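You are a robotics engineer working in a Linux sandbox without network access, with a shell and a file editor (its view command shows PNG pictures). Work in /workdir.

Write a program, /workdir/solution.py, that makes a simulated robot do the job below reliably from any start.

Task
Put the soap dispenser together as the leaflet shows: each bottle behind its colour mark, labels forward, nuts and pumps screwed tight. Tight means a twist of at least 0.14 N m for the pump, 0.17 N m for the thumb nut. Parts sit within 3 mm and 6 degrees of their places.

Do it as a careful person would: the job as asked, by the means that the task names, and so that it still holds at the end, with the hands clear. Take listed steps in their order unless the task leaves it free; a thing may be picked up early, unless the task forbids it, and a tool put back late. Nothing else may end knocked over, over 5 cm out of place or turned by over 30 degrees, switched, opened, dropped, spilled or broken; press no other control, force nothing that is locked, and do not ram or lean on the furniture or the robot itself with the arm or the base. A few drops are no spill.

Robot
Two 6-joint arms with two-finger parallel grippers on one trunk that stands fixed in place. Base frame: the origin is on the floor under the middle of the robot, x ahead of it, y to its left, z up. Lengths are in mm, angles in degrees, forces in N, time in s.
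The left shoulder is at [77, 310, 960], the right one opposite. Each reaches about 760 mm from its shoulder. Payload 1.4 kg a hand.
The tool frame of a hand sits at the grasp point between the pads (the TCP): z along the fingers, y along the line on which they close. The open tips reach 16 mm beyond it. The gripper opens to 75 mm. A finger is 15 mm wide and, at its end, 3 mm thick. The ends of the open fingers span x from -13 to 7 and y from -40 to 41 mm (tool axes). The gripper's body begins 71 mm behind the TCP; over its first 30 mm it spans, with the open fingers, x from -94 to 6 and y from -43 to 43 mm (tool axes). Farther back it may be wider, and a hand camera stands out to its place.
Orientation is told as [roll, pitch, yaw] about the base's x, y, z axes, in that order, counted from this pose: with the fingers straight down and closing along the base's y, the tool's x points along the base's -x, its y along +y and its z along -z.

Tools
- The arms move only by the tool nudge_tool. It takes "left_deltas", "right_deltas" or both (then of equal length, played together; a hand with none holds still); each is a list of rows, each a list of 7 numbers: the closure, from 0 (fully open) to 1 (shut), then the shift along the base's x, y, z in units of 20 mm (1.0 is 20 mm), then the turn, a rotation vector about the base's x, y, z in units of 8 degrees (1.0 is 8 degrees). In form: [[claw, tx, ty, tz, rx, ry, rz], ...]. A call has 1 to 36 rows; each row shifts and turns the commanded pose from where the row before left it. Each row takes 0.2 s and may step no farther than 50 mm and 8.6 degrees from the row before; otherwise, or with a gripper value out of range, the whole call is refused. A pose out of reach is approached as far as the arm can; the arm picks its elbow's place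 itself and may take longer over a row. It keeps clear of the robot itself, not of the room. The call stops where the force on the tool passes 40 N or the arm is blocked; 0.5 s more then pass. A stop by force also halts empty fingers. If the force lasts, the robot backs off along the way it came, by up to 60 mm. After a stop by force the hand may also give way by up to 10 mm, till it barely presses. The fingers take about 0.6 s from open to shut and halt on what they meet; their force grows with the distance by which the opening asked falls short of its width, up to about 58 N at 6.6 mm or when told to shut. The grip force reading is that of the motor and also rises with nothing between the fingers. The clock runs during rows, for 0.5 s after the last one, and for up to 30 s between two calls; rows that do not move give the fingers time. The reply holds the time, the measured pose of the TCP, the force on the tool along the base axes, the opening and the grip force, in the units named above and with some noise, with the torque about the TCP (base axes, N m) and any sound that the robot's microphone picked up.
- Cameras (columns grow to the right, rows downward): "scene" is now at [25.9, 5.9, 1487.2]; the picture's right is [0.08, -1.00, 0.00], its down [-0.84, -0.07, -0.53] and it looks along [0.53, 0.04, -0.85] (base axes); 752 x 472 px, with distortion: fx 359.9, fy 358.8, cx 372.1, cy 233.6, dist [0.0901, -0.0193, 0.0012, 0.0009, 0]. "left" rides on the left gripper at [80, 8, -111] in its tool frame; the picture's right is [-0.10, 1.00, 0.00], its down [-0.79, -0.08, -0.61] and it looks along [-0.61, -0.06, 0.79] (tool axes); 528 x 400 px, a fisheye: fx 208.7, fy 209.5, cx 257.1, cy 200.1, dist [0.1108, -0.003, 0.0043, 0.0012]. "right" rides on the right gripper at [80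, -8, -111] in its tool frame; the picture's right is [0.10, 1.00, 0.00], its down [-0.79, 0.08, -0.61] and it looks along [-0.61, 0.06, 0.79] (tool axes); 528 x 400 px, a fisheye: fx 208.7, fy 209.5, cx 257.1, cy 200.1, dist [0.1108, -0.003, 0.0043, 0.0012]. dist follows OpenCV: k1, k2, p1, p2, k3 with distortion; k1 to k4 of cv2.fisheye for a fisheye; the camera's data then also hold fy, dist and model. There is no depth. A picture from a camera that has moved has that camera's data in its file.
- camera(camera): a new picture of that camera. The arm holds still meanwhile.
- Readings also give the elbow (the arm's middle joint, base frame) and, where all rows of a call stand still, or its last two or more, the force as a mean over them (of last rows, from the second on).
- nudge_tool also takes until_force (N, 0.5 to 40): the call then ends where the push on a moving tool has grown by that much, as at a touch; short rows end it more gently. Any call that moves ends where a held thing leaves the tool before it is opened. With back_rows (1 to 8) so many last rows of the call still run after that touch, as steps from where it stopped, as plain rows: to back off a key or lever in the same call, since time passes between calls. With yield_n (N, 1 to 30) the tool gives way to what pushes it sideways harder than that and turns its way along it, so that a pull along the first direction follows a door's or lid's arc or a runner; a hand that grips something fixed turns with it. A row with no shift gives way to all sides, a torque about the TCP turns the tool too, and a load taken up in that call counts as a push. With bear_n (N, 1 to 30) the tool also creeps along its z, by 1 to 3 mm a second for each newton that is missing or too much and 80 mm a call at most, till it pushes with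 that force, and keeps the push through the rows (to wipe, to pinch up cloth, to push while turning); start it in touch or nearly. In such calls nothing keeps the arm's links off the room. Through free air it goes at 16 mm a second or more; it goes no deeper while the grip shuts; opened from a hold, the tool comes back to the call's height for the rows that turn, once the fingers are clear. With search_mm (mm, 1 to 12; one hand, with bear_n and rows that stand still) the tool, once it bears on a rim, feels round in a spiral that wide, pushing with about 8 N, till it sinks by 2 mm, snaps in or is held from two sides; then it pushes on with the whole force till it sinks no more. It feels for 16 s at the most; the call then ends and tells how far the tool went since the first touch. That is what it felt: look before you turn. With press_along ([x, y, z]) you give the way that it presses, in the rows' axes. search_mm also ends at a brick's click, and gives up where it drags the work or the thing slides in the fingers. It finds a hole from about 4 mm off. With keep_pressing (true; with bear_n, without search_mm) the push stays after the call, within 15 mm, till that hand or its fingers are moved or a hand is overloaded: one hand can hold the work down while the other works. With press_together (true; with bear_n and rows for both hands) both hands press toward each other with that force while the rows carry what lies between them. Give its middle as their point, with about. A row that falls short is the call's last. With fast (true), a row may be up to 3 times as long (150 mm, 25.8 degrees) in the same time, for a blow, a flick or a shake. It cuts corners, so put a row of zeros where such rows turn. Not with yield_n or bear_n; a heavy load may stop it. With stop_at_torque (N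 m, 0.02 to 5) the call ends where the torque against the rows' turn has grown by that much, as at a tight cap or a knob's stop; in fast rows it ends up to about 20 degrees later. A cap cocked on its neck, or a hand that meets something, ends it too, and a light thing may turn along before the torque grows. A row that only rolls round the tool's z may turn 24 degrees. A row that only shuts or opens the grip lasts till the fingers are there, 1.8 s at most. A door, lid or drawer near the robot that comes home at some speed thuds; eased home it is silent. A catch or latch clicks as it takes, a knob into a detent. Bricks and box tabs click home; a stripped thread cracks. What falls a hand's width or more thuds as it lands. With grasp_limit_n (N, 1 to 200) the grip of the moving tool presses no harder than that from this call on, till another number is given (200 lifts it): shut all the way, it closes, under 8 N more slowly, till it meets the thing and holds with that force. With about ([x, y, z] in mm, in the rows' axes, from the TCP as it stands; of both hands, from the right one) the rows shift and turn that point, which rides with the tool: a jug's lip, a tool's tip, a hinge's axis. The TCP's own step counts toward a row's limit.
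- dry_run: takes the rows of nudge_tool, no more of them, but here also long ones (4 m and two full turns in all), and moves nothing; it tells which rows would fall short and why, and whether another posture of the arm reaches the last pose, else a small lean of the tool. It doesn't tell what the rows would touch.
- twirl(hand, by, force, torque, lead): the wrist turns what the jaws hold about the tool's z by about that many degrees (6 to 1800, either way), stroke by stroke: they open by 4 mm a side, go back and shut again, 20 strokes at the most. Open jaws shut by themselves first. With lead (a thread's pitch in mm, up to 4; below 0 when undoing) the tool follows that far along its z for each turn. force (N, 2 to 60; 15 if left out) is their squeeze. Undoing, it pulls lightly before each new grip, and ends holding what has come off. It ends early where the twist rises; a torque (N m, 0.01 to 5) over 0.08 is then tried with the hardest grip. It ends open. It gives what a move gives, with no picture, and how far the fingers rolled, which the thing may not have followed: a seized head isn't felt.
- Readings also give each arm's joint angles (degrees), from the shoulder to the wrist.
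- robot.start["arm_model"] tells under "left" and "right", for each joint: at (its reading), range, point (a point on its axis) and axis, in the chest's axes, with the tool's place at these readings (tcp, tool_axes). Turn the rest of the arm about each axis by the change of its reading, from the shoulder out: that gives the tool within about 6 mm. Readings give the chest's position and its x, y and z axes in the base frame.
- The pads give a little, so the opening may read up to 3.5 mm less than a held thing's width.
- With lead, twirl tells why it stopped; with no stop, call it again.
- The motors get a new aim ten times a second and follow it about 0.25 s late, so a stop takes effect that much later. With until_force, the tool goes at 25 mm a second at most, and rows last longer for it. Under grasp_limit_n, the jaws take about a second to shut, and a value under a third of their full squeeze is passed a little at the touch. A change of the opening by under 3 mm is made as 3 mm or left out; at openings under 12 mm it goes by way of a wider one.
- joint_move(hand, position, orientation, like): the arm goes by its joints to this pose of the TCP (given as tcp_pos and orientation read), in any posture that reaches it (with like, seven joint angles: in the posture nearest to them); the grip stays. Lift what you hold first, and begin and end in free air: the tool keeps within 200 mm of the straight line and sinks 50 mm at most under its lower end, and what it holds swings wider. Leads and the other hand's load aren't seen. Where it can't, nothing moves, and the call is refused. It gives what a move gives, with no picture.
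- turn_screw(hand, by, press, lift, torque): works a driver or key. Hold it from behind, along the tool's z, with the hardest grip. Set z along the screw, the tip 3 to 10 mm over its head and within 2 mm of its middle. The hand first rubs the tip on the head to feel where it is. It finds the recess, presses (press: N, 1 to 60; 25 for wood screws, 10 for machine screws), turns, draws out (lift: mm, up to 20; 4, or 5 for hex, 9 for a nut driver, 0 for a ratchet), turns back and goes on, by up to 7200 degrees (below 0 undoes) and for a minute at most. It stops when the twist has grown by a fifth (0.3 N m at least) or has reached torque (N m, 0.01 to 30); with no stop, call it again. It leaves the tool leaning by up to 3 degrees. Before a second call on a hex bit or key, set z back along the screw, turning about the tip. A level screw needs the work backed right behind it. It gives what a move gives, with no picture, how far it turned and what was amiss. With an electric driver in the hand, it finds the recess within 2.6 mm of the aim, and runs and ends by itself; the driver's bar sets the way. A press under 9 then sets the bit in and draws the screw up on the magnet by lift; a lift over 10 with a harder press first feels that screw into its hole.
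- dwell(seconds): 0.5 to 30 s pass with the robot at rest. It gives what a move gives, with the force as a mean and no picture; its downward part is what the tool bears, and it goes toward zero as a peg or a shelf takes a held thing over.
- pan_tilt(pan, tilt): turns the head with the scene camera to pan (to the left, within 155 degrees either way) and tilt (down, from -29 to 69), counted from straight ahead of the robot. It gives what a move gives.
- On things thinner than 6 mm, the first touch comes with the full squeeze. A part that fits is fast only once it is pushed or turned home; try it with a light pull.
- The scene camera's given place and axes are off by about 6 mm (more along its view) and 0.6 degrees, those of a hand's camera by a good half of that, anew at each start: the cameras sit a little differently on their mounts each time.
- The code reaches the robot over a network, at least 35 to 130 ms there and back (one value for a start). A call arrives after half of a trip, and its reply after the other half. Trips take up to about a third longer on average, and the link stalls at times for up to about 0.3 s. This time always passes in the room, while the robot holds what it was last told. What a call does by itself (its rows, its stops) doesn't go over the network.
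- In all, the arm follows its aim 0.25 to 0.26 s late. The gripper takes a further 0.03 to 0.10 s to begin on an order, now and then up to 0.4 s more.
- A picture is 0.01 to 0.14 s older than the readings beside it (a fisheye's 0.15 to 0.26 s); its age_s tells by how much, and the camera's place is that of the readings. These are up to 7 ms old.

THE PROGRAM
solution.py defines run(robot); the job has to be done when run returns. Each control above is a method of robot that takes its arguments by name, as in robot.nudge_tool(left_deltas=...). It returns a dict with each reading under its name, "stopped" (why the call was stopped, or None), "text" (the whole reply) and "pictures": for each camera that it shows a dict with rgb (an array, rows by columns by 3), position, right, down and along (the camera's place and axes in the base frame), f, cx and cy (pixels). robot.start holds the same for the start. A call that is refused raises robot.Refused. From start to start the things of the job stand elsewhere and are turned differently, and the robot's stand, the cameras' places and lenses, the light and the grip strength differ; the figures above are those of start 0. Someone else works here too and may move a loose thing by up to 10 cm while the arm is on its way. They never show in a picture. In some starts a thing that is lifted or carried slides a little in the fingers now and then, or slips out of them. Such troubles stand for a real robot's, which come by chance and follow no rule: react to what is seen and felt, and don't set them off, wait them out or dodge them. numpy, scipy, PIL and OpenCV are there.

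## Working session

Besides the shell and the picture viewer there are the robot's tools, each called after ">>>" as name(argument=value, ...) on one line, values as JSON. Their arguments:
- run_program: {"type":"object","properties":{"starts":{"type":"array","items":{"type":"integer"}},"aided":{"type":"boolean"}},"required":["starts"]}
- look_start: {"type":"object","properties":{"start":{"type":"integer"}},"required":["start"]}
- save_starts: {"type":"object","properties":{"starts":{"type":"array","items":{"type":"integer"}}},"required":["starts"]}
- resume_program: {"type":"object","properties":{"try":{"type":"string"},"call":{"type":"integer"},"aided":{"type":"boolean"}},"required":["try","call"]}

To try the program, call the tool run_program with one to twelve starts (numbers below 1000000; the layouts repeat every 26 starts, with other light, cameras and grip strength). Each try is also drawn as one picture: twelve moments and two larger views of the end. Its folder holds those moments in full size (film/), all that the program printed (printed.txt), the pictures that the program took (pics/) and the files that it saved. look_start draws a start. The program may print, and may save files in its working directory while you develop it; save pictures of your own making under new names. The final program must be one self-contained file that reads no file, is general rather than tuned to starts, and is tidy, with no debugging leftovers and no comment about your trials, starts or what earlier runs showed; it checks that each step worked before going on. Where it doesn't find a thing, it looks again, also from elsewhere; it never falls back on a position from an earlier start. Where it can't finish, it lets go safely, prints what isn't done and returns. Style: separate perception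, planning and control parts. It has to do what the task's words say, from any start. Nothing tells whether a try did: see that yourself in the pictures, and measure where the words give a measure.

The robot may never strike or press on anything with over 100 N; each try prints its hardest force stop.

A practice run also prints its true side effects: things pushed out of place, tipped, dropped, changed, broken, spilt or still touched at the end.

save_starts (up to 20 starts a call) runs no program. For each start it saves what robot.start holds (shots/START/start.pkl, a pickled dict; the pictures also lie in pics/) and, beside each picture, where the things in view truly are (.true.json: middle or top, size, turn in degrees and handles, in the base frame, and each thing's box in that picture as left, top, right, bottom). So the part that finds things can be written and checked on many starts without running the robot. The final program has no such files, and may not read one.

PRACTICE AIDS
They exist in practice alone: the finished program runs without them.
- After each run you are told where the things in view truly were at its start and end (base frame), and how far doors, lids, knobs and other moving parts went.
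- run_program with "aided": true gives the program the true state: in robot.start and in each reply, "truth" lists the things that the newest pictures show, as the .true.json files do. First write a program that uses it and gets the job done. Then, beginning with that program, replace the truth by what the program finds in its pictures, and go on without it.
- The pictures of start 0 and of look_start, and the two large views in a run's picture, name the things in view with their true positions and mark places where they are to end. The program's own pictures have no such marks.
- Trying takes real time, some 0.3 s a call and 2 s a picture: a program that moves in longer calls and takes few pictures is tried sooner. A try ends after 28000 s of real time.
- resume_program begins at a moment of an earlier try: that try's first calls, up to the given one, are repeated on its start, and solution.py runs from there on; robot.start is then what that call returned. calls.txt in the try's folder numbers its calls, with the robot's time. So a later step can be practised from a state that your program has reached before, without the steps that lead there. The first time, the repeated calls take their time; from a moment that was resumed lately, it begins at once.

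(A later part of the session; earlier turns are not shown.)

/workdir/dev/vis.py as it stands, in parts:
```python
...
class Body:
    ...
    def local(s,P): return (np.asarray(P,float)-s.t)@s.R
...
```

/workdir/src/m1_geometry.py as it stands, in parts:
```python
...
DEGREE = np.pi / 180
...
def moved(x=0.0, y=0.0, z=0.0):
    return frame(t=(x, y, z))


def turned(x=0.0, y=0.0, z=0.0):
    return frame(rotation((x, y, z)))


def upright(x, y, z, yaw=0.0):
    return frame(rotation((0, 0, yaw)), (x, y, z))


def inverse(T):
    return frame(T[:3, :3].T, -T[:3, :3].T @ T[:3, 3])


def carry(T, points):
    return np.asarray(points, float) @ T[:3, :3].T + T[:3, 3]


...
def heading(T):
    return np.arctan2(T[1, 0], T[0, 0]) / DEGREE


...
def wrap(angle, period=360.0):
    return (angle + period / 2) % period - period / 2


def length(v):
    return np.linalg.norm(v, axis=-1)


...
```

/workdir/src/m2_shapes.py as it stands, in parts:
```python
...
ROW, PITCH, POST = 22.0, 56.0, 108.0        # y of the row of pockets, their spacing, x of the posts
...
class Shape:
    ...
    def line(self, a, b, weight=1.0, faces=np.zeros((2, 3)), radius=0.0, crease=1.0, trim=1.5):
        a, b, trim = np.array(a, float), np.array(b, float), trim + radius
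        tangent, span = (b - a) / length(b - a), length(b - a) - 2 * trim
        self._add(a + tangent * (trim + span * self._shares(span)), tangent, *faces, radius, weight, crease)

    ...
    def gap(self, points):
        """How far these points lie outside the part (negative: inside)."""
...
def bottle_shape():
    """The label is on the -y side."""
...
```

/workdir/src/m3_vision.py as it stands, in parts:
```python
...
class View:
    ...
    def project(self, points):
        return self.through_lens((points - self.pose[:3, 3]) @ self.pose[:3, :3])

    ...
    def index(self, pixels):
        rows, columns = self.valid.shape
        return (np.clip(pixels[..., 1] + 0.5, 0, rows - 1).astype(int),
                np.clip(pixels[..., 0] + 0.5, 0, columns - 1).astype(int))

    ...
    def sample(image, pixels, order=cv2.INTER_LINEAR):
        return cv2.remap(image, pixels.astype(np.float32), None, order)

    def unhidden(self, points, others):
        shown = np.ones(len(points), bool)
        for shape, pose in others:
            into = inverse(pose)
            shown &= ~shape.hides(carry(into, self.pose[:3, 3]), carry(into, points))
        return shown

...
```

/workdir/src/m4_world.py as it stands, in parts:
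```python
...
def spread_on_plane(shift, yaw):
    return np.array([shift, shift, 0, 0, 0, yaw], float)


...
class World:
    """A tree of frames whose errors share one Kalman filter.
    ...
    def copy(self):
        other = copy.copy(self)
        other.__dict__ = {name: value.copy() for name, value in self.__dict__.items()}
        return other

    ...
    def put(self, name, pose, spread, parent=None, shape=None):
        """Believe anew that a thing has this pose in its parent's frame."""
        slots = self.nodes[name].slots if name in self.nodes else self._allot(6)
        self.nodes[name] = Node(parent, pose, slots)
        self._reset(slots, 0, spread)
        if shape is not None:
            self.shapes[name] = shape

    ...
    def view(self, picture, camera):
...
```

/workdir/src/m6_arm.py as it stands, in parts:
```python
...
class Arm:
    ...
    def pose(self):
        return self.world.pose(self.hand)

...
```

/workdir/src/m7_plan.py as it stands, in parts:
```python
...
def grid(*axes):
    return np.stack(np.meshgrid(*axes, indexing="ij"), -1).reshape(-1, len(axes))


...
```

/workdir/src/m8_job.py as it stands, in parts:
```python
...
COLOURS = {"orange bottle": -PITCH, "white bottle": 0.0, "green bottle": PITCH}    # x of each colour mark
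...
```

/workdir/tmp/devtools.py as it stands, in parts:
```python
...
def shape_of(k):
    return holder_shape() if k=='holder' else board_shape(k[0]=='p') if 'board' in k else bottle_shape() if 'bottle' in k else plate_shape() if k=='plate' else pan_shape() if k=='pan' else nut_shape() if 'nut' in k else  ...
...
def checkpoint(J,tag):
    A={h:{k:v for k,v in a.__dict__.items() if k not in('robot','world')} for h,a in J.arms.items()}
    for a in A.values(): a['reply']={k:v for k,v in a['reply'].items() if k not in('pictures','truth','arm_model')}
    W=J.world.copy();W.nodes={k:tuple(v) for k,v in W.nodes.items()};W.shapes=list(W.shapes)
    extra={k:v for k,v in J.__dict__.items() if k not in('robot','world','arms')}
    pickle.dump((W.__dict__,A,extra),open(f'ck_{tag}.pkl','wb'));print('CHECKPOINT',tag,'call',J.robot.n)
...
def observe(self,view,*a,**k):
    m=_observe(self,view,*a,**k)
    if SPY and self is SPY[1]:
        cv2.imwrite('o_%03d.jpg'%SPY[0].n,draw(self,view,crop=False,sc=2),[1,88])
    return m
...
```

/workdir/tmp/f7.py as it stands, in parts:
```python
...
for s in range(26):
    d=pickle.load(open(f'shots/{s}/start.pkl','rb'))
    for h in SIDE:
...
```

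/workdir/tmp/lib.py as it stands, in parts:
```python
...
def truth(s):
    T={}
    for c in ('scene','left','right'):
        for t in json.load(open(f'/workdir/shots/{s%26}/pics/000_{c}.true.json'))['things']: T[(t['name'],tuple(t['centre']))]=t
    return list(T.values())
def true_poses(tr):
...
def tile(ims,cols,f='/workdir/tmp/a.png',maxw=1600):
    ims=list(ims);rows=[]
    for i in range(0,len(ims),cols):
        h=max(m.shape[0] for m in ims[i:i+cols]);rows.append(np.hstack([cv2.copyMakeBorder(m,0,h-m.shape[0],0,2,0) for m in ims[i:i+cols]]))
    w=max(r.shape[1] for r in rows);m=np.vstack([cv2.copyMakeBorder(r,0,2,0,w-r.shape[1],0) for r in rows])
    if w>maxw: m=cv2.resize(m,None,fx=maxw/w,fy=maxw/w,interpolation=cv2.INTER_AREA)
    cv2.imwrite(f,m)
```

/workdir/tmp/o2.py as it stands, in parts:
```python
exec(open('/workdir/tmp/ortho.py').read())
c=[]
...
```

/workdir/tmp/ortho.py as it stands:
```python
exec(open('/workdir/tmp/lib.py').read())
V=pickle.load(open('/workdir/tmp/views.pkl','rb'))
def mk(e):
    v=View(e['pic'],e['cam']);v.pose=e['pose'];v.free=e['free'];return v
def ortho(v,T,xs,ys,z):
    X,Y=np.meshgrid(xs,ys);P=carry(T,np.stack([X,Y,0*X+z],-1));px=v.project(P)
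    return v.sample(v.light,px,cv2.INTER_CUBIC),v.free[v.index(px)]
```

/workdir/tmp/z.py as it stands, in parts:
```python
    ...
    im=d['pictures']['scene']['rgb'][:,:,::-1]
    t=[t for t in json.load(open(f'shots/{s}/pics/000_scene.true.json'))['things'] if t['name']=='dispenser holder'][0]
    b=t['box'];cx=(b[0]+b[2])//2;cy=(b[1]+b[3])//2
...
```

View /workdir/tmp/a.png

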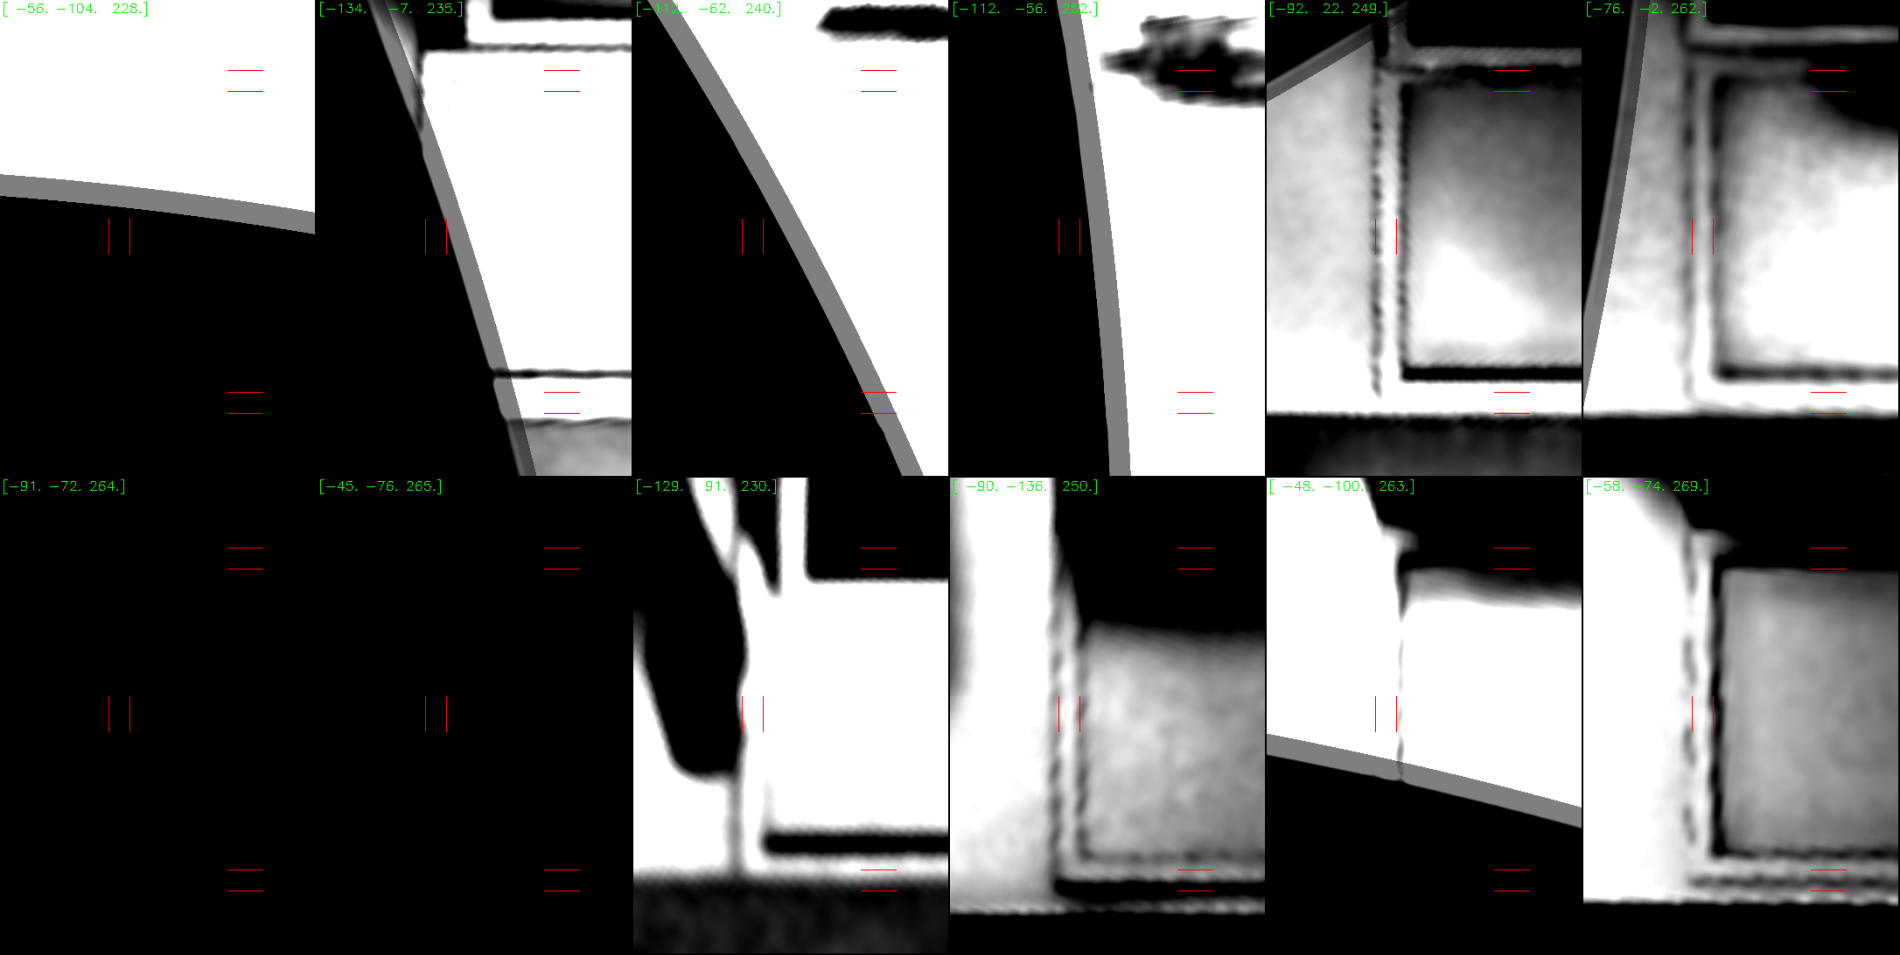

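```bash
cd /workdir; cat > tmp/l2.py <<'EOF'
exec(open('/workdir/tmp/lib.py').read())
for s in range(26):
    tr=truth(s);P=true_poses(tr);B=P['bottle board']
    out=[]
    for t in tr:
        if not true_poses([t]) and t['name']!='leaflet':
            T=upright(*t['centre'],t['yaw']);c=carry(inverse(B)@T,grid([-.5,.5],[-.5,.5],[0])*t['size'])
            out.append((round(-c[:,0].max()-110) if c[:,0].mean()<0 else 999,t['name'][-6:],t['foot_top_z'][1]))
    lf=[t for t in tr if t['name']=='leaflet']
    print(s,[round(heading(inverse(B)@P[n])) for n in COLOURS],[tuple((inverse(B)@P[n])[:2,3].round().astype(int).tolist()) for n in list(COLOURS)+['pan']],sorted(out)[:2],lf and (lf[0]['centre'][:2],lf[0]['size']), [tuple((inverse(P['pump board'])@P[n])[:2,3].round().astype(int).tolist()) for n in ('plate','nut 1','nut 2') if n in P])
EOF
python3 tmp/l2.py
```

```text
0 [53, -36, -60] [(77, 88), (-25, 41), (87, -4), (-24, -90)] [(25, ' caddy', 804.0), (74, ' block', 820.0)] [] [(-65, -35), (45, -88), (63, 10)]
1 [0, 6, 50] [(55, 105), (-57, 45), (38, -5), (74, -105)] [(19, ' caddy', 804.0), (78, ' block', 820.0)] [] [(-65, -36), (45, -100), (51, 29)]
2 [0, 0, 0] [(55, 105), (-55, 60), (55, 0), (-16, -109)] [(52, ' caddy', 804.0), (66, ' block', 820.0)] [] [(-65, -36), (45, -101), (30, 6)]
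3 [0, 0, 0] [(56, 105), (-55, 60), (56, 0), (-83, -107)] [(61, ' caddy', 804.0), (66, ' block', 820.0)] [] [(-65, -36), (65, -79), (59, 33)]
4 [0, 0, 0] [(55, 104), (-55, 60), (55, -1), (76, -109)] [] [] [(-65, -36), (46, -100), (27, -3)]
5 [0, -64, -65] [(55, 105), (-34, 57), (71, 4), (33, -109)] [] ([723.0, 205.0], [420.0, 193.0, 265.0]) [(-66, -36), (44, -100), (54, 0)]
6 [0, 0, 0] [(55, 105), (-55, 61), (55, 0), (-64, -91)] [] ([728.0, 148.0], [420.0, 193.0, 265.0]) [(-65, -36), (58, -65), (45, -21)]
7 [0, -167, 0] [(55, 105), (-26, 51), (55, -1), (-107, -21)] [(66, ' caddy', 804.0), (105, ' block', 820.0)] [] [(-65, -35), (44, -101), (27, -17)]
8 [75, 0, 0] [(58, 94), (-55, 60), (55, 0), (-70, -84)] [] [] [(-66, -36), (55, -88), (45, 27)]
9 [0, -135, 0] [(55, 106), (-38, 48), (55, 1), (-17, -70)] [] ([689.0, 158.0], [420.0, 193.0, 265.0]) [(-65, -36), (62, -81), (43, -5)]
10 [0, 0, 0] [(54, 105), (-55, 59), (55, 0), (-94, -95)] [(43, ' caddy', 804.0), (54, ' block', 820.0)] [] [(-65, -35), (43, -63), (57, 28)]
11 [0, 0, -155] [(55, 105), (-55, 60), (64, 18), (86, -95)] [(45, ' caddy', 804.0), (69, ' block', 820.0)] [] [(-65, -36), (45, -100), (45, -20)]
12 [27, 0, 0] [(73, 98), (-56, 59), (55, 0), (-71, -64)] [(48, ' caddy', 804.0), (60, ' block', 820.0)] [] [(-65, -35), (48, -81), (47, 16)]
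13 [-55, 0, 0] [(36, 93), (-55, 60), (55, 0), (-21, -70)] [] [] [(-64, -36), (29, -67), (45, -21)]
14 [27, 0, -15] [(59, 89), (-55, 60), (45, -12), (-1, -110)] [(48, ' caddy', 804.0), (62, ' block', 820.0)] [] [(-65, -35), (57, -66), (44, -20)]
15 [0, -99, 30] [(55, 105), (-16, 63), (72, 8), (-81, -59)] [(35, ' caddy', 804.0), (40, ' block', 820.0)] [] [(-65, -36), (42, -78), (45, -20)]
16 [0, 0, 0] [(55, 105), (-55, 60), (55, 0), (-94, -61)] [(45, ' caddy', 804.0), (55, ' block', 820.0)] [] [(-65, -36), (46, -100), (26, 17)]
17 [-149, 0, 0] [(63, 99), (-55, 59), (54, 0), (-14, -91)] [] [] [(-65, -36), (52, -107), (35, -35)]
18 [0, 161, 0] [(55, 104), (-27, 71), (54, -1), (57, -106)] [(63, ' caddy', 804.0), (117, ' block', 820.0)] [] [(-65, -37), (40, -43), (34, 20)]
19 [0, 62, 0] [(55, 105), (-37, 43), (55, -1), (-14, -86)] [(46, ' caddy', 804.0), (86, ' block', 820.0)] [] [(-65, -37), (41, -56), (35, 5)]
20 [0, -36, 0] [(55, 105), (-68, 76), (55, 0), (91, -92)] [(46, ' caddy', 804.0), (70, ' block', 820.0)] [] [(-65, -36), (44, -101), (64, 27)]
21 [0, 0, 0] [(55, 105), (-55, 60), (55, 1), (-75, -65)] [] ([669.0, 104.0], [420.0, 193.0, 265.0]) [(-65, -35), (44, -100), (62, 22)]
22 [0, -12, 0] [(55, 104), (-40, 52), (54, 0), (-10, -97)] [(48, ' caddy', 804.0), (58, ' block', 820.0)] [] [(-65, -37), (46, -101), (58, 8)]
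23 [21, -102, 0] [(70, 96), (-30, 49), (55, -1), (-59, -97)] [] ([724.0, 226.0], [420.0, 193.0, 265.0]) [(-65, -37), (49, -82), (36, 33)]
24 [0, -23, 0] [(55, 105), (-14, 61), (55, 0), (-33, -79)] [(90, ' caddy', 804.0), (100, ' block', 820.0)] [] [(-65, -36), (44, -100), (55, -35)]
25 [0, -87, 160] [(55, 105), (-34, 66), (37, -6), (-59, -108)] [] [] [(-65, -36), (45, -100), (45, -20)]
```

```bash
cd /workdir; python3 -c "
exec(open('tmp/lib.py').read())
tile([cv2.resize(cv2.imread(f'shots/{s}/pics/000_scene.png')[130:400,130:600],None,fx=1.1,fy=1.1,interpolation=cv2.INTER_CUBIC) for s in (1,4,7,9,11,15,18,21,24)],3)"
```

```text
(no output)
```

View /workdir/tmp/a.png

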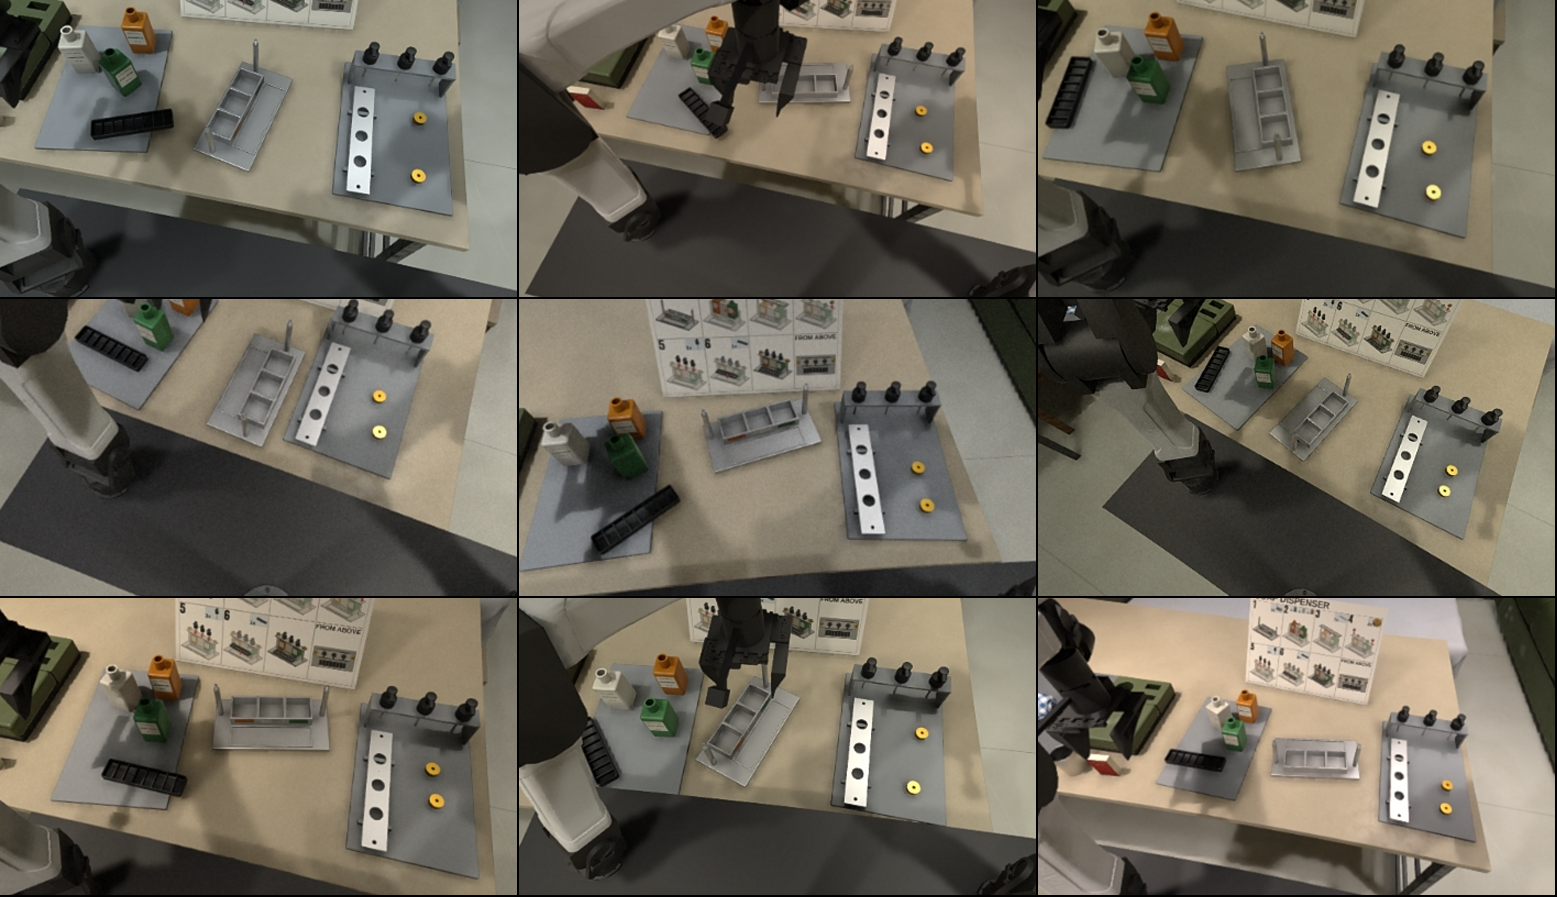

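```bash
cd /workdir; cat > tmp/c1.py <<'EOF'
exec(open('/workdir/tmp/ortho.py').read())
from collections import defaultdict
S=defaultdict(list)
pts={'holder':grid(np.linspace(-110,110,8),[-50,-35,-20],[12]),'bottle':grid([-18,18],[-18,0,18],[90]),'plate':grid([-95,-80,-28,28,80,95],[-10,10],[4]),'pan':grid(np.linspace(-60,60,6),[-6,6],[14]),'nut':grid([-5,5],[-5,5],[15]),'pump':grid([-4,4],[-4,4],[10,18]),'board':grid(np.linspace(-90,90,5),np.linspace(-140,80,6),[9])}
def add(v,P,tag):
    for k,T in P.items():
        kk='board' if 'board' in k else 'bottle' if 'bottle' in k else k.split()[0]
        p=carry(T,pts[kk]);ok=v.unhidden(p,[(shape_of2[n],P[n]) for n in P if n!=k and 'board' not in n])&(v.free[v.index(v.project(p))]>0)
        if ok.sum()<3: continue
        c=v.light[v.index(v.project(p[ok]))]+.002*v.middle
        S[tag,k if kk=='bottle' else kk].append(np.median(np.c_[np.log(c.mean(1)/v.middle),np.log(c[:,0]/c[:,1]),np.log(c[:,2]/c[:,1])],0))
    H=P.get('holder')
    if H is not None:
        p=carry(H,grid([-135,135],[-40,0,40],[0]));ok=(v.free[v.index(v.project(p))]>0);c=v.light[v.index(v.project(p[ok]))]+1e-4
        if ok.sum()>2:S[tag,'table'].append(np.median(np.c_[np.log(c.mean(1)/v.middle),np.log(c[:,0]/c[:,1]),np.log(c[:,2]/c[:,1])],0))
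shape_of2={k:shape_of(k) for k in true_poses(truth(3))}
for s in range(26):
    st=pickle.load(open(f'shots/{s}/start.pkl','rb'));W=World(st);P=true_poses(json.load(open(f'shots/{s}/pics/000_scene.true.json'))['things'])
    v=W.view(st['pictures']['scene'],'scene')
    for k,T in P.items(): W.put(k,T,spread_on_plane(.5,.5),None,shape_of2[k])
    W.observe(v);add(v,P,'scene')
for e in V:
    if e['cam']!='scene': add(mk(e),e['poses'],'hand')
for k in sorted(S): print(k,len(S[k]),np.percentile(S[k],[3,15,50,85,97],axis=0).T.round(2).tolist())
EOF
python3 tmp/c1.py; cat > tmp/c2.py <<'EOF'
exec(open('/workdir/tmp/ortho.py').read())
ims=[]
for n in COLOURS:
  c=[]
  for e in V:
    T=e['poses'][n];eye=carry(inverse(T),e['pose'][:3,3])-(0,-24,50)
    if n in e['m'] and e['m'][n][0]>.4 and eye[1]<0: c.append((-eye[1]/length(eye)**2,eye,e))
  c.sort(key=lambda x:-x[0])
  for d,eye,e in c[:8]:
    T=e['poses'][n]@moved(0,-24,0)@turned(x=90)
    im,f=ortho(mk(e),T,np.arange(-25,25,.25),np.arange(92,0,-.25),0);im=(255*np.clip(im/np.percentile(im,90)*.8,0,1)**(1/2.2)).astype(np.uint8)[...,::-1].copy()
    for z in range(0,91,10): cv2.line(im,(0,(92-z)*4),(8,(92-z)*4),(0,0,255))
    cv2.putText(im,str(eye.round()),(2,14),0,.4,(0,255,0));ims.append(im)
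tile(ims,8,maxw=1900)
EOF
python3 tmp/c2.py
```

```text
('hand', 'board') 197 [[-0.59, -0.11, 0.36, 0.8, 1.31], [-0.09, -0.05, 0.05, 0.1, 0.12], [-0.2, -0.17, -0.12, -0.06, -0.05]]
('hand', 'green bottle') 57 [[-2.42, -1.56, -0.88, 0.13, 0.37], [-1.16, -1.08, -0.9, -0.74, -0.45], [-1.6, -1.4, -1.18, -1.03, -0.85]]
('hand', 'holder') 116 [[0.3, 0.59, 1.17, 1.78, 2.11], [-0.01, 0.03, 0.09, 0.15, 0.18], [-0.23, -0.21, -0.16, -0.11, -0.09]]
('hand', 'nut') 103 [[-1.6, -1.09, 0.12, 1.5, 2.09], [-0.01, 0.27, 0.66, 0.78, 0.84], [-3.68, -3.11, -2.71, -1.63, -0.04]]
('hand', 'orange bottle') 74 [[-1.15, -0.17, 0.37, 0.93, 1.54], [0.88, 0.94, 1.06, 1.19, 1.33], [-3.39, -2.87, -2.19, -1.75, -1.53]]
('hand', 'pan') 59 [[-5.55, -5.02, -2.67, -0.57, 0.18], [-0.03, 0.0, 0.1, 0.15, 0.18], [-0.26, -0.23, -0.18, -0.11, -0.06]]
('hand', 'plate') 101 [[-0.32, 0.54, 1.01, 1.55, 2.02], [-0.04, -0.01, 0.1, 0.17, 0.17], [-0.26, -0.24, -0.16, -0.11, -0.09]]
('hand', 'pump') 203 [[-3.98, -3.63, -3.05, -2.39, -1.82], [-0.09, -0.04, 0.14, 0.23, 0.28], [-0.45, -0.37, -0.26, -0.19, -0.13]]
('hand', 'table') 115 [[0.17, 0.41, 0.72, 1.1, 1.39], [0.12, 0.15, 0.25, 0.29, 0.32], [-0.54, -0.52, -0.49, -0.42, -0.38]]
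('hand', 'white bottle') 51 [[0.02, 0.67, 1.26, 1.75, 2.52], [0.05, 0.12, 0.15, 0.19, 0.2], [-0.43, -0.37, -0.34, -0.27, -0.24]]
('scene', 'board') 52 [[-0.51, -0.18, 0.17, 0.59, 0.95], [-0.15, -0.08, -0.01, 0.06, 0.1], [-0.17, -0.14, -0.06, -0.01, 0.05]]
('scene', 'green bottle') 26 [[-2.75, -2.58, -1.7, -0.44, 0.01], [-1.41, -1.27, -1.02, -0.83, -0.41], [-1.54, -1.4, -1.12, -0.88, -0.56]]
('scene', 'holder') 26 [[-0.08, 0.11, 0.5, 0.8, 1.52], [-0.08, -0.03, 0.04, 0.1, 0.15], [-0.23, -0.21, -0.11, -0.06, -0.01]]
('scene', 'nut') 52 [[0.67, 0.84, 1.5, 1.87, 2.29], [0.01, 0.08, 0.43, 0.54, 0.58], [-2.37, -2.22, -1.89, -1.28, -0.93]]
('scene', 'orange bottle') 26 [[-2.59, -1.16, 0.06, 0.38, 0.72], [0.2, 0.63, 0.94, 1.04, 1.08], [-2.5, -2.25, -1.82, -1.19, -0.31]]
('scene', 'pan') 26 [[-4.86, -3.37, -2.49, -2.09, -1.39], [-0.14, -0.06, 0.02, 0.13, 0.16], [-0.25, -0.22, -0.13, -0.04, 0.05]]
('scene', 'plate') 26 [[1.15, 1.38, 1.64, 1.98, 2.6], [-0.08, -0.02, 0.04, 0.08, 0.14], [-0.21, -0.17, -0.09, -0.03, 0.0]]
('scene', 'pump') 78 [[-4.78, -3.78, -2.92, -2.39, -1.34], [-0.12, -0.05, 0.05, 0.15, 0.24], [-0.43, -0.31, -0.18, -0.05, 0.01]]
('scene', 'table') 26 [[0.18, 0.32, 0.53, 0.68, 1.46], [0.09, 0.13, 0.19, 0.27, 0.3], [-0.56, -0.52, -0.44, -0.38, -0.33]]
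('scene', 'white bottle') 26 [[-0.88, 0.46, 1.11, 1.4, 1.74], [-0.02, 0.03, 0.1, 0.16, 0.18], [-0.36, -0.32, -0.26, -0.19, -0.13]]
```

View /workdir/tmp/a.png

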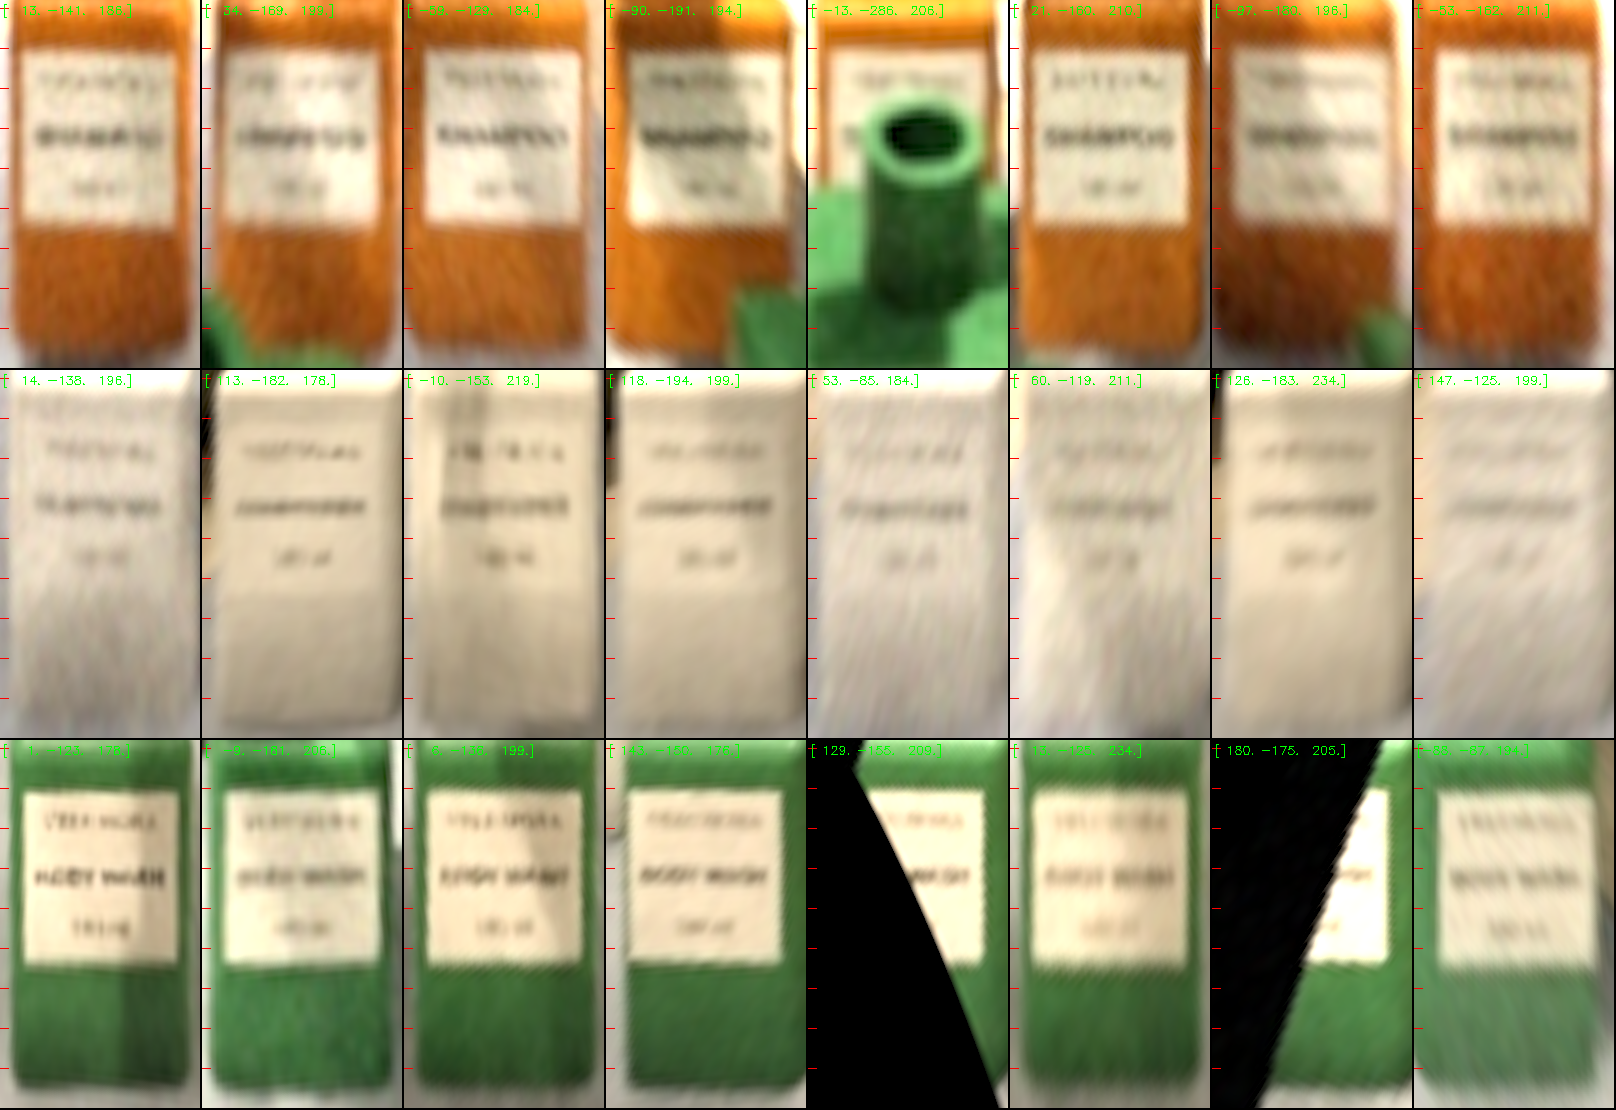

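```bash
cd /workdir; cat > tmp/h1.py <<'EOF'
exec(open('/workdir/tmp/lib.py').read())
def spots(C,local):
    c,s=np.cos(C[:,2:]*DEGREE),np.sin(C[:,2:]*DEGREE)
    return np.stack([C[:,:1]+c*local[:,0]-s*local[:,1],C[:,1:2]+s*local[:,0]+c*local[:,1]],-1)
row=np.array([[x,ROW] for x in (-POST,-PITCH,0,PITCH,POST)])
rim=np.vstack([grid(np.linspace(-120,120,9),[-62,62]),grid([-120,120],[-30,0,30])])
def margin(C):
    p=spots(C,row);r=p-(60,-300);dr=length(r);dl=length(p-(60,300))
    ang=abs(wrap(np.arctan2(r[:,2,1],r[:,2,0])/DEGREE-C[:,2],180))
    return np.stack([560-dr[:,1:4].max(1),590-dr.max(1),595-ang-dr[:,2],450-dl[:,1:4].max(1),490-dl.max(1),dl.min(1)-220],1)
for s in range(26):
    P=true_poses(truth(s));H=P['holder'];h=np.array([*H[:2,3],heading(H)])
    def free(C):
        p=spots(C,rim);p=np.concatenate([p,0*p[...,:1]+745],-1).reshape(-1,3)
        g=np.min([shape_of(n).gap(carry(inverse(P[n]),p*(1,1,0)+(0,0,P[n][2,3]+5))) for n in ('bottle board','pump board','pan')],0)
        return g.reshape(len(C),-1).min(1)
    cor=np.vstack([carry(P[n],grid([-110,110],[-160,160],[0]))[:,:2] for n in ('bottle board','pump board')]+[spots(h[None],rim)[0]])
    hull=cv2.convexHull(cor.astype(np.float32))[:,0];e=np.roll(hull,-1,0)-hull;nrm=e[:,::-1]*(-1,1)/length(e)[:,None]
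    C=h+grid(np.arange(-200,51,10),np.arange(-140,101,10),np.arange(-90,91,6))
    m=margin(C).min(1);C=C[m>-40];m=m[m>-40]
    ok=((spots(C,rim)@nrm.T-(hull*nrm).sum(1)).min((1,2))>-15)&(free(C)>12);C,m=C[ok],m[ok]
    f0=free(h[None])[0]
    ok=np.min([free(h+(C-h)*t) for t in (.2,.4,.6,.8)],0)>min(8,f0-2);C,m=C[ok],m[ok]
    cost=length(C[:,:2]-h[:2])+2*abs(C[:,2]-h[2])
    i=np.argmax(np.minimum(m,15)-.03*cost)
    print(s,h.round(),'now',margin(h[None])[0].round(),'gap',f0.round(),'best',m.max().round(),'move',(C[i]-h).round(),margin(C[i:i+1])[0].round())
EOF
time python3 tmp/h1.py
```

```text
0 [467.  77. -64.] now [-34. -25. -55. -73. -77. 177.] gap 45.0 best 30.0 move [-110.    0.  -12.] [27. 22. 44. 21. 18. 93.]
1 [429. 134. -12.] now [-57. -56. -57.  -6. -17.  74.] gap 56.0 best 26.0 move [-80. -50. -66.] [25. 18. 47. 32. 30. 87.]
2 [488. 132. -49.] now [ -77.  -57. -121.  -70.  -77.  161.] gap 38.0 best 11.0 move [-160.  -40.  -42.] [26. 11. 72. 58. 62. 89.]
3 [370. 115.  10.] now [-14. -24.  17.  57.  53.  50.] gap 27.0 best 34.0 move [-30. -20.  -6.] [23. 16. 41. 71. 66. 36.]
4 [488.  77. 103.] now [-21. -21. -17. -55. -55. 181.] gap 33.0 best 48.0 move [-90.  10.   0.] [28. 22. 46. 23. 20. 93.]
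5 [374. 149.  18.] now [-46. -59.  -5.  72.  69.  42.] gap 81.0 best 41.0 move [-30. -60. -12.] [24. 16. 47. 66. 62. 46.]
6 [444. 138. 175.] now [-41. -47. -22. -27. -36. 105.] gap 33.0 best 41.0 move [-70. -20.   0.] [23. 19. 34. 27. 19. 62.]
7 [ 399.  183. -159.] now [-66. -82. -15.  34.  32.  83.] gap 68.0 best 45.0 move [-50. -80.  -6.] [32. 18. 75. 46. 48. 91.]
8 [490.  79. -13.] now [-65. -68. -52. -84. -95. 153.] gap 37.0 best 7.0 move [-100.  -30.   24.] [ 21.   7.  64.  11.  10. 113.]
9 [343. 160. 177.] now [ 9.  8. 14. 74. 66. 14.] gap 23.0 best 15.0 move [  0. -10.   0.] [17. 15. 23. 70. 62. 21.]
10 [424. 174.  28.] now [ -98. -115.  -38.   39.   38.   82.] gap 42.0 best 51.0 move [-80. -90.  48.] [ 37.  18. 105.  86.  96.  88.]
11 [484.   7. -76.] now [  -6.   -1.  -18. -122. -123.  237.] gap 34.0 best 46.0 move [-170.   30.   -6.] [ 82.  72. 110.  26.  22.  82.]
12 [ 410.  159. -172.] now [-44. -55. -10.  13.   7.  84.] gap 37.0 best 53.0 move [-50. -50.   0.] [27. 16. 59. 37. 35. 81.]
13 [343. 135. -28.] now [ 12.  30. -31.  67.  55.  -0.] gap 39.0 best 51.0 move [  0. -50.   6.] [45. 55. 20. 45. 33. 26.]
14 [433. 111.  10.] now [-53. -66. -13.  -3.  -8. 102.] gap 75.0 best 22.0 move [-60. -10.  90.] [27. 17. 56. 54. 52. 69.]
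15 [358. 189. 169.] now [-15. -10. -26.  73.  62.  -1.] gap 73.0 best 38.0 move [  0. -50.   0.] [24. 27. 19. 51. 42. 28.]
16 [365. 136.  19.] now [-31. -44.  12.  78.  76.  45.] gap 63.0 best 40.0 move [-30. -40. -12.] [23. 16. 46. 78. 75. 36.]
17 [485.  92. -41.] now [-49. -31. -89. -83. -93. 158.] gap 36.0 best 32.0 move [-120.    0.  -24.] [17. 18. 15. 21. 15. 77.]
18 [471. 119. -77.] now [-77. -78. -69. -51. -46. 194.] gap 51.0 best 51.0 move [-110.  -40.    0.] [23. 17. 41. 19. 17. 98.]
19 [369. 118. -17.] now [ -1.   6. -17.  41.  29.  28.] gap 35.0 best 40.0 move [-20. -20.   6.] [23. 26. 17. 53. 43. 26.]
20 [408. 138.  20.] now [-59. -74. -10.  38.  36.  78.] gap 64.0 best 42.0 move [-30. -50.  72.] [28. 15. 68. 49. 51. 90.]
21 [351. 127. -22.] now [  8.  20. -21.  58.  46.   9.] gap 21.0 best 72.0 move [-10. -40.   0.] [45. 55. 19. 47. 36. 23.]
22 [403. 131.  -8.] now [-39. -40. -35.  20.   9.  53.] gap 69.0 best 67.0 move [-40. -40.   0.] [17. 17. 20. 39. 30. 43.]
23 [394. 179. 165.] now [-25. -20. -38.  37.  25.  31.] gap 79.0 best 49.0 move [-20. -50.   0.] [25. 29. 16. 33. 22. 42.]
24 [495.  57.  98.] now [-16. -19.  -6. -68. -65. 202.] gap 43.0 best 22.0 move [-90.  20.   0.] [ 27.  19.  52.  15.  15. 110.]
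25 [392. 163.  29.] now [-70. -87. -12.  69.  69.  64.] gap 48.0 best 36.0 move [-50. -70. -24.] [22. 15. 43. 69. 64. 40.]
real	0m6.624s
user	0m11.661s
sys	0m0.456s
```

```bash
cd /workdir; cat > tmp/c3.py <<'EOF'
exec(open('/workdir/tmp/ortho.py').read())
B=bottle_shape();R=[]
def ev(v,P,tag):
  for n in COLOURS:
    if n not in P: continue
    others=[(B,P[m]) for m in COLOURS if m!=n and m in P]
    for k in range(4):
        side=P[n]@turned(z=90*k);eye=carry(inverse(side),v.pose[:3,3])
        if eye[1]>-30: continue
        p=carry(side,grid(np.linspace(-13,13,14),[-24],[51,57.7,64.5]));px=v.project(p)
        if not(v.unhidden(p,[(s,T) for s,T in others]).all() and v.free[v.index(px)].all()): continue
        px=px.reshape(14,3,2);u=px[-1,1]-px[0,1];w=px[7,2]-px[7,0];area=abs(u[0]*w[1]-u[1]*w[0]);res=area/length(u)/13.5;wide=length(u)
        l=np.log(v.sample(v.light,px,cv2.INTER_CUBIC).mean(2).clip(0)+.01*v.middle);d=np.sort((l[:,0]+l[:,2])/2-l[:,1])
        R.append((tag,n[0],k==0,res,wide,d[3:-3].mean()))
for e in V:
    if e['cam']!='scene' and all(e['m'].get(n,(1,))[0]>.3 for n in COLOURS): ev(mk(e),e['poses'],'hand')
S={k:shape_of(k) for k in true_poses(truth(3))}
for s in range(26):
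    st=pickle.load(open(f'shots/{s}/start.pkl','rb'));W=World(st);P=true_poses(json.load(open(f'shots/{s}/pics/000_scene.true.json'))['things'])
    v=W.view(st['pictures']['scene'],'scene')
    for k,T in P.items(): W.put(k,T,spread_on_plane(.5,.5),None,S[k])
    m=W.observe(v);ev(v,{k:W.pose(k) for k in P if k in m and m[k][0]>.4},'scene')
for tag in('hand','scene'):
 for n in 'wog':
  for lab in (True,False):
    for lo,hi in((0,.15),(.15,.22),(.22,.3),(.3,.4),(.4,.5),(.5,2)):
        x=np.array([r[5] for r in R if r[:3]==(tag,n,lab) and lo<=r[3]<hi])
        if len(x): print(tag,n,lab,lo,len(x),np.percentile(x,[0,25,50,75,100]).round(3).tolist())
EOF
python3 tmp/c3.py
```

```text
hand w True 0 5 [-0.031, 0.054, 0.082, 0.142, 0.142]
hand w True 0.15 1 [0.048, 0.048, 0.048, 0.048, 0.048]
hand w True 0.22 2 [0.11, 0.157, 0.204, 0.251, 0.297]
hand w True 0.3 5 [0.285, 0.321, 0.413, 0.444, 0.482]
hand w True 0.4 7 [0.447, 0.473, 0.501, 0.611, 0.651]
hand w True 0.5 4 [0.597, 0.688, 0.73, 0.744, 0.748]
hand w False 0 5 [-0.019, -0.007, -0.007, -0.003, 0.004]
hand w False 0.15 5 [-0.016, -0.012, -0.009, -0.008, 0.014]
hand w False 0.22 1 [-0.017, -0.017, -0.017, -0.017, -0.017]
hand w False 0.3 15 [-0.028, -0.018, -0.006, 0.011, 0.023]
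hand w False 0.4 10 [-0.039, -0.01, 0.004, 0.012, 0.036]
hand w False 0.5 10 [-0.046, -0.009, 0.0, 0.008, 0.027]
hand o True 0 4 [-0.009, 0.014, 0.039, 0.057, 0.063]
hand o True 0.15 5 [0.073, 0.137, 0.147, 0.211, 0.256]
hand o True 0.22 4 [0.295, 0.341, 0.387, 0.417, 0.419]
hand o True 0.3 16 [0.448, 0.525, 0.566, 0.69, 0.742]
hand o True 0.4 11 [0.537, 0.609, 0.686, 0.816, 0.957]
hand o True 0.5 11 [0.684, 0.82, 0.879, 0.907, 1.136]
hand o False 0 6 [-0.026, -0.007, -0.002, 0.003, 0.006]
hand o False 0.15 1 [0.018, 0.018, 0.018, 0.018, 0.018]
hand o False 0.22 7 [-0.021, -0.012, -0.01, 0.007, 0.033]
hand o False 0.3 21 [-0.037, -0.011, -0.004, 0.003, 0.048]
hand o False 0.4 31 [-0.049, -0.019, -0.005, 0.009, 0.019]
hand o False 0.5 12 [-0.056, -0.012, 0.009, 0.023, 0.03]
hand g True 0 12 [-0.113, -0.013, 0.014, 0.043, 0.077]
hand g True 0.15 6 [0.102, 0.114, 0.146, 0.164, 0.195]
hand g True 0.22 12 [0.116, 0.224, 0.292, 0.313, 0.442]
hand g True 0.3 9 [0.298, 0.389, 0.501, 0.522, 0.606]
hand g True 0.4 3 [0.575, 0.575, 0.575, 0.609, 0.643]
hand g True 0.5 4 [0.775, 0.783, 0.822, 0.861, 0.868]
hand g False 0 7 [-0.169, -0.023, -0.01, -0.0, 0.009]
hand g False 0.15 1 [-0.013, -0.013, -0.013, -0.013, -0.013]
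hand g False 0.22 3 [-0.034, -0.03, -0.026, -0.024, -0.022]
hand g False 0.3 8 [-0.041, -0.026, -0.017, -0.008, 0.014]
hand g False 0.4 20 [-0.081, -0.018, -0.002, 0.013, 0.066]
hand g False 0.5 19 [-0.075, -0.021, 0.007, 0.013, 0.063]
scene w True 0 4 [-0.019, 0.025, 0.057, 0.086, 0.117]
scene w True 0.15 6 [0.158, 0.188, 0.206, 0.232, 0.264]
scene w True 0.22 8 [0.201, 0.274, 0.301, 0.362, 0.482]
scene w False 0 4 [-0.086, -0.031, -0.009, 0.003, 0.025]
scene w False 0.15 13 [-0.022, -0.007, -0.004, 0.002, 0.013]
scene w False 0.22 12 [-0.005, -0.004, -0.001, 0.003, 0.013]
scene w False 0.3 3 [0.01, 0.018, 0.025, 0.228, 0.431]
scene o True 0.15 10 [0.031, 0.243, 0.263, 0.312, 0.364]
scene o True 0.22 11 [0.29, 0.423, 0.56, 0.616, 0.696]
scene o False 0 5 [-0.028, -0.01, -0.005, -0.004, 0.301]
scene o False 0.15 14 [-0.199, -0.017, -0.006, -0.002, 0.015]
scene o False 0.22 4 [-0.116, -0.028, 0.002, 0.006, 0.015]
scene g True 0 1 [0.097, 0.097, 0.097, 0.097, 0.097]
scene g True 0.15 14 [0.099, 0.149, 0.175, 0.212, 0.252]
scene g True 0.22 6 [0.241, 0.321, 0.393, 0.423, 0.472]
scene g False 0 6 [-0.026, -0.011, -0.004, 0.009, 0.109]
scene g False 0.15 12 [-0.118, -0.016, -0.009, 0.01, 0.036]
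scene g False 0.22 10 [-0.049, -0.011, 0.001, 0.011, 0.111]
```

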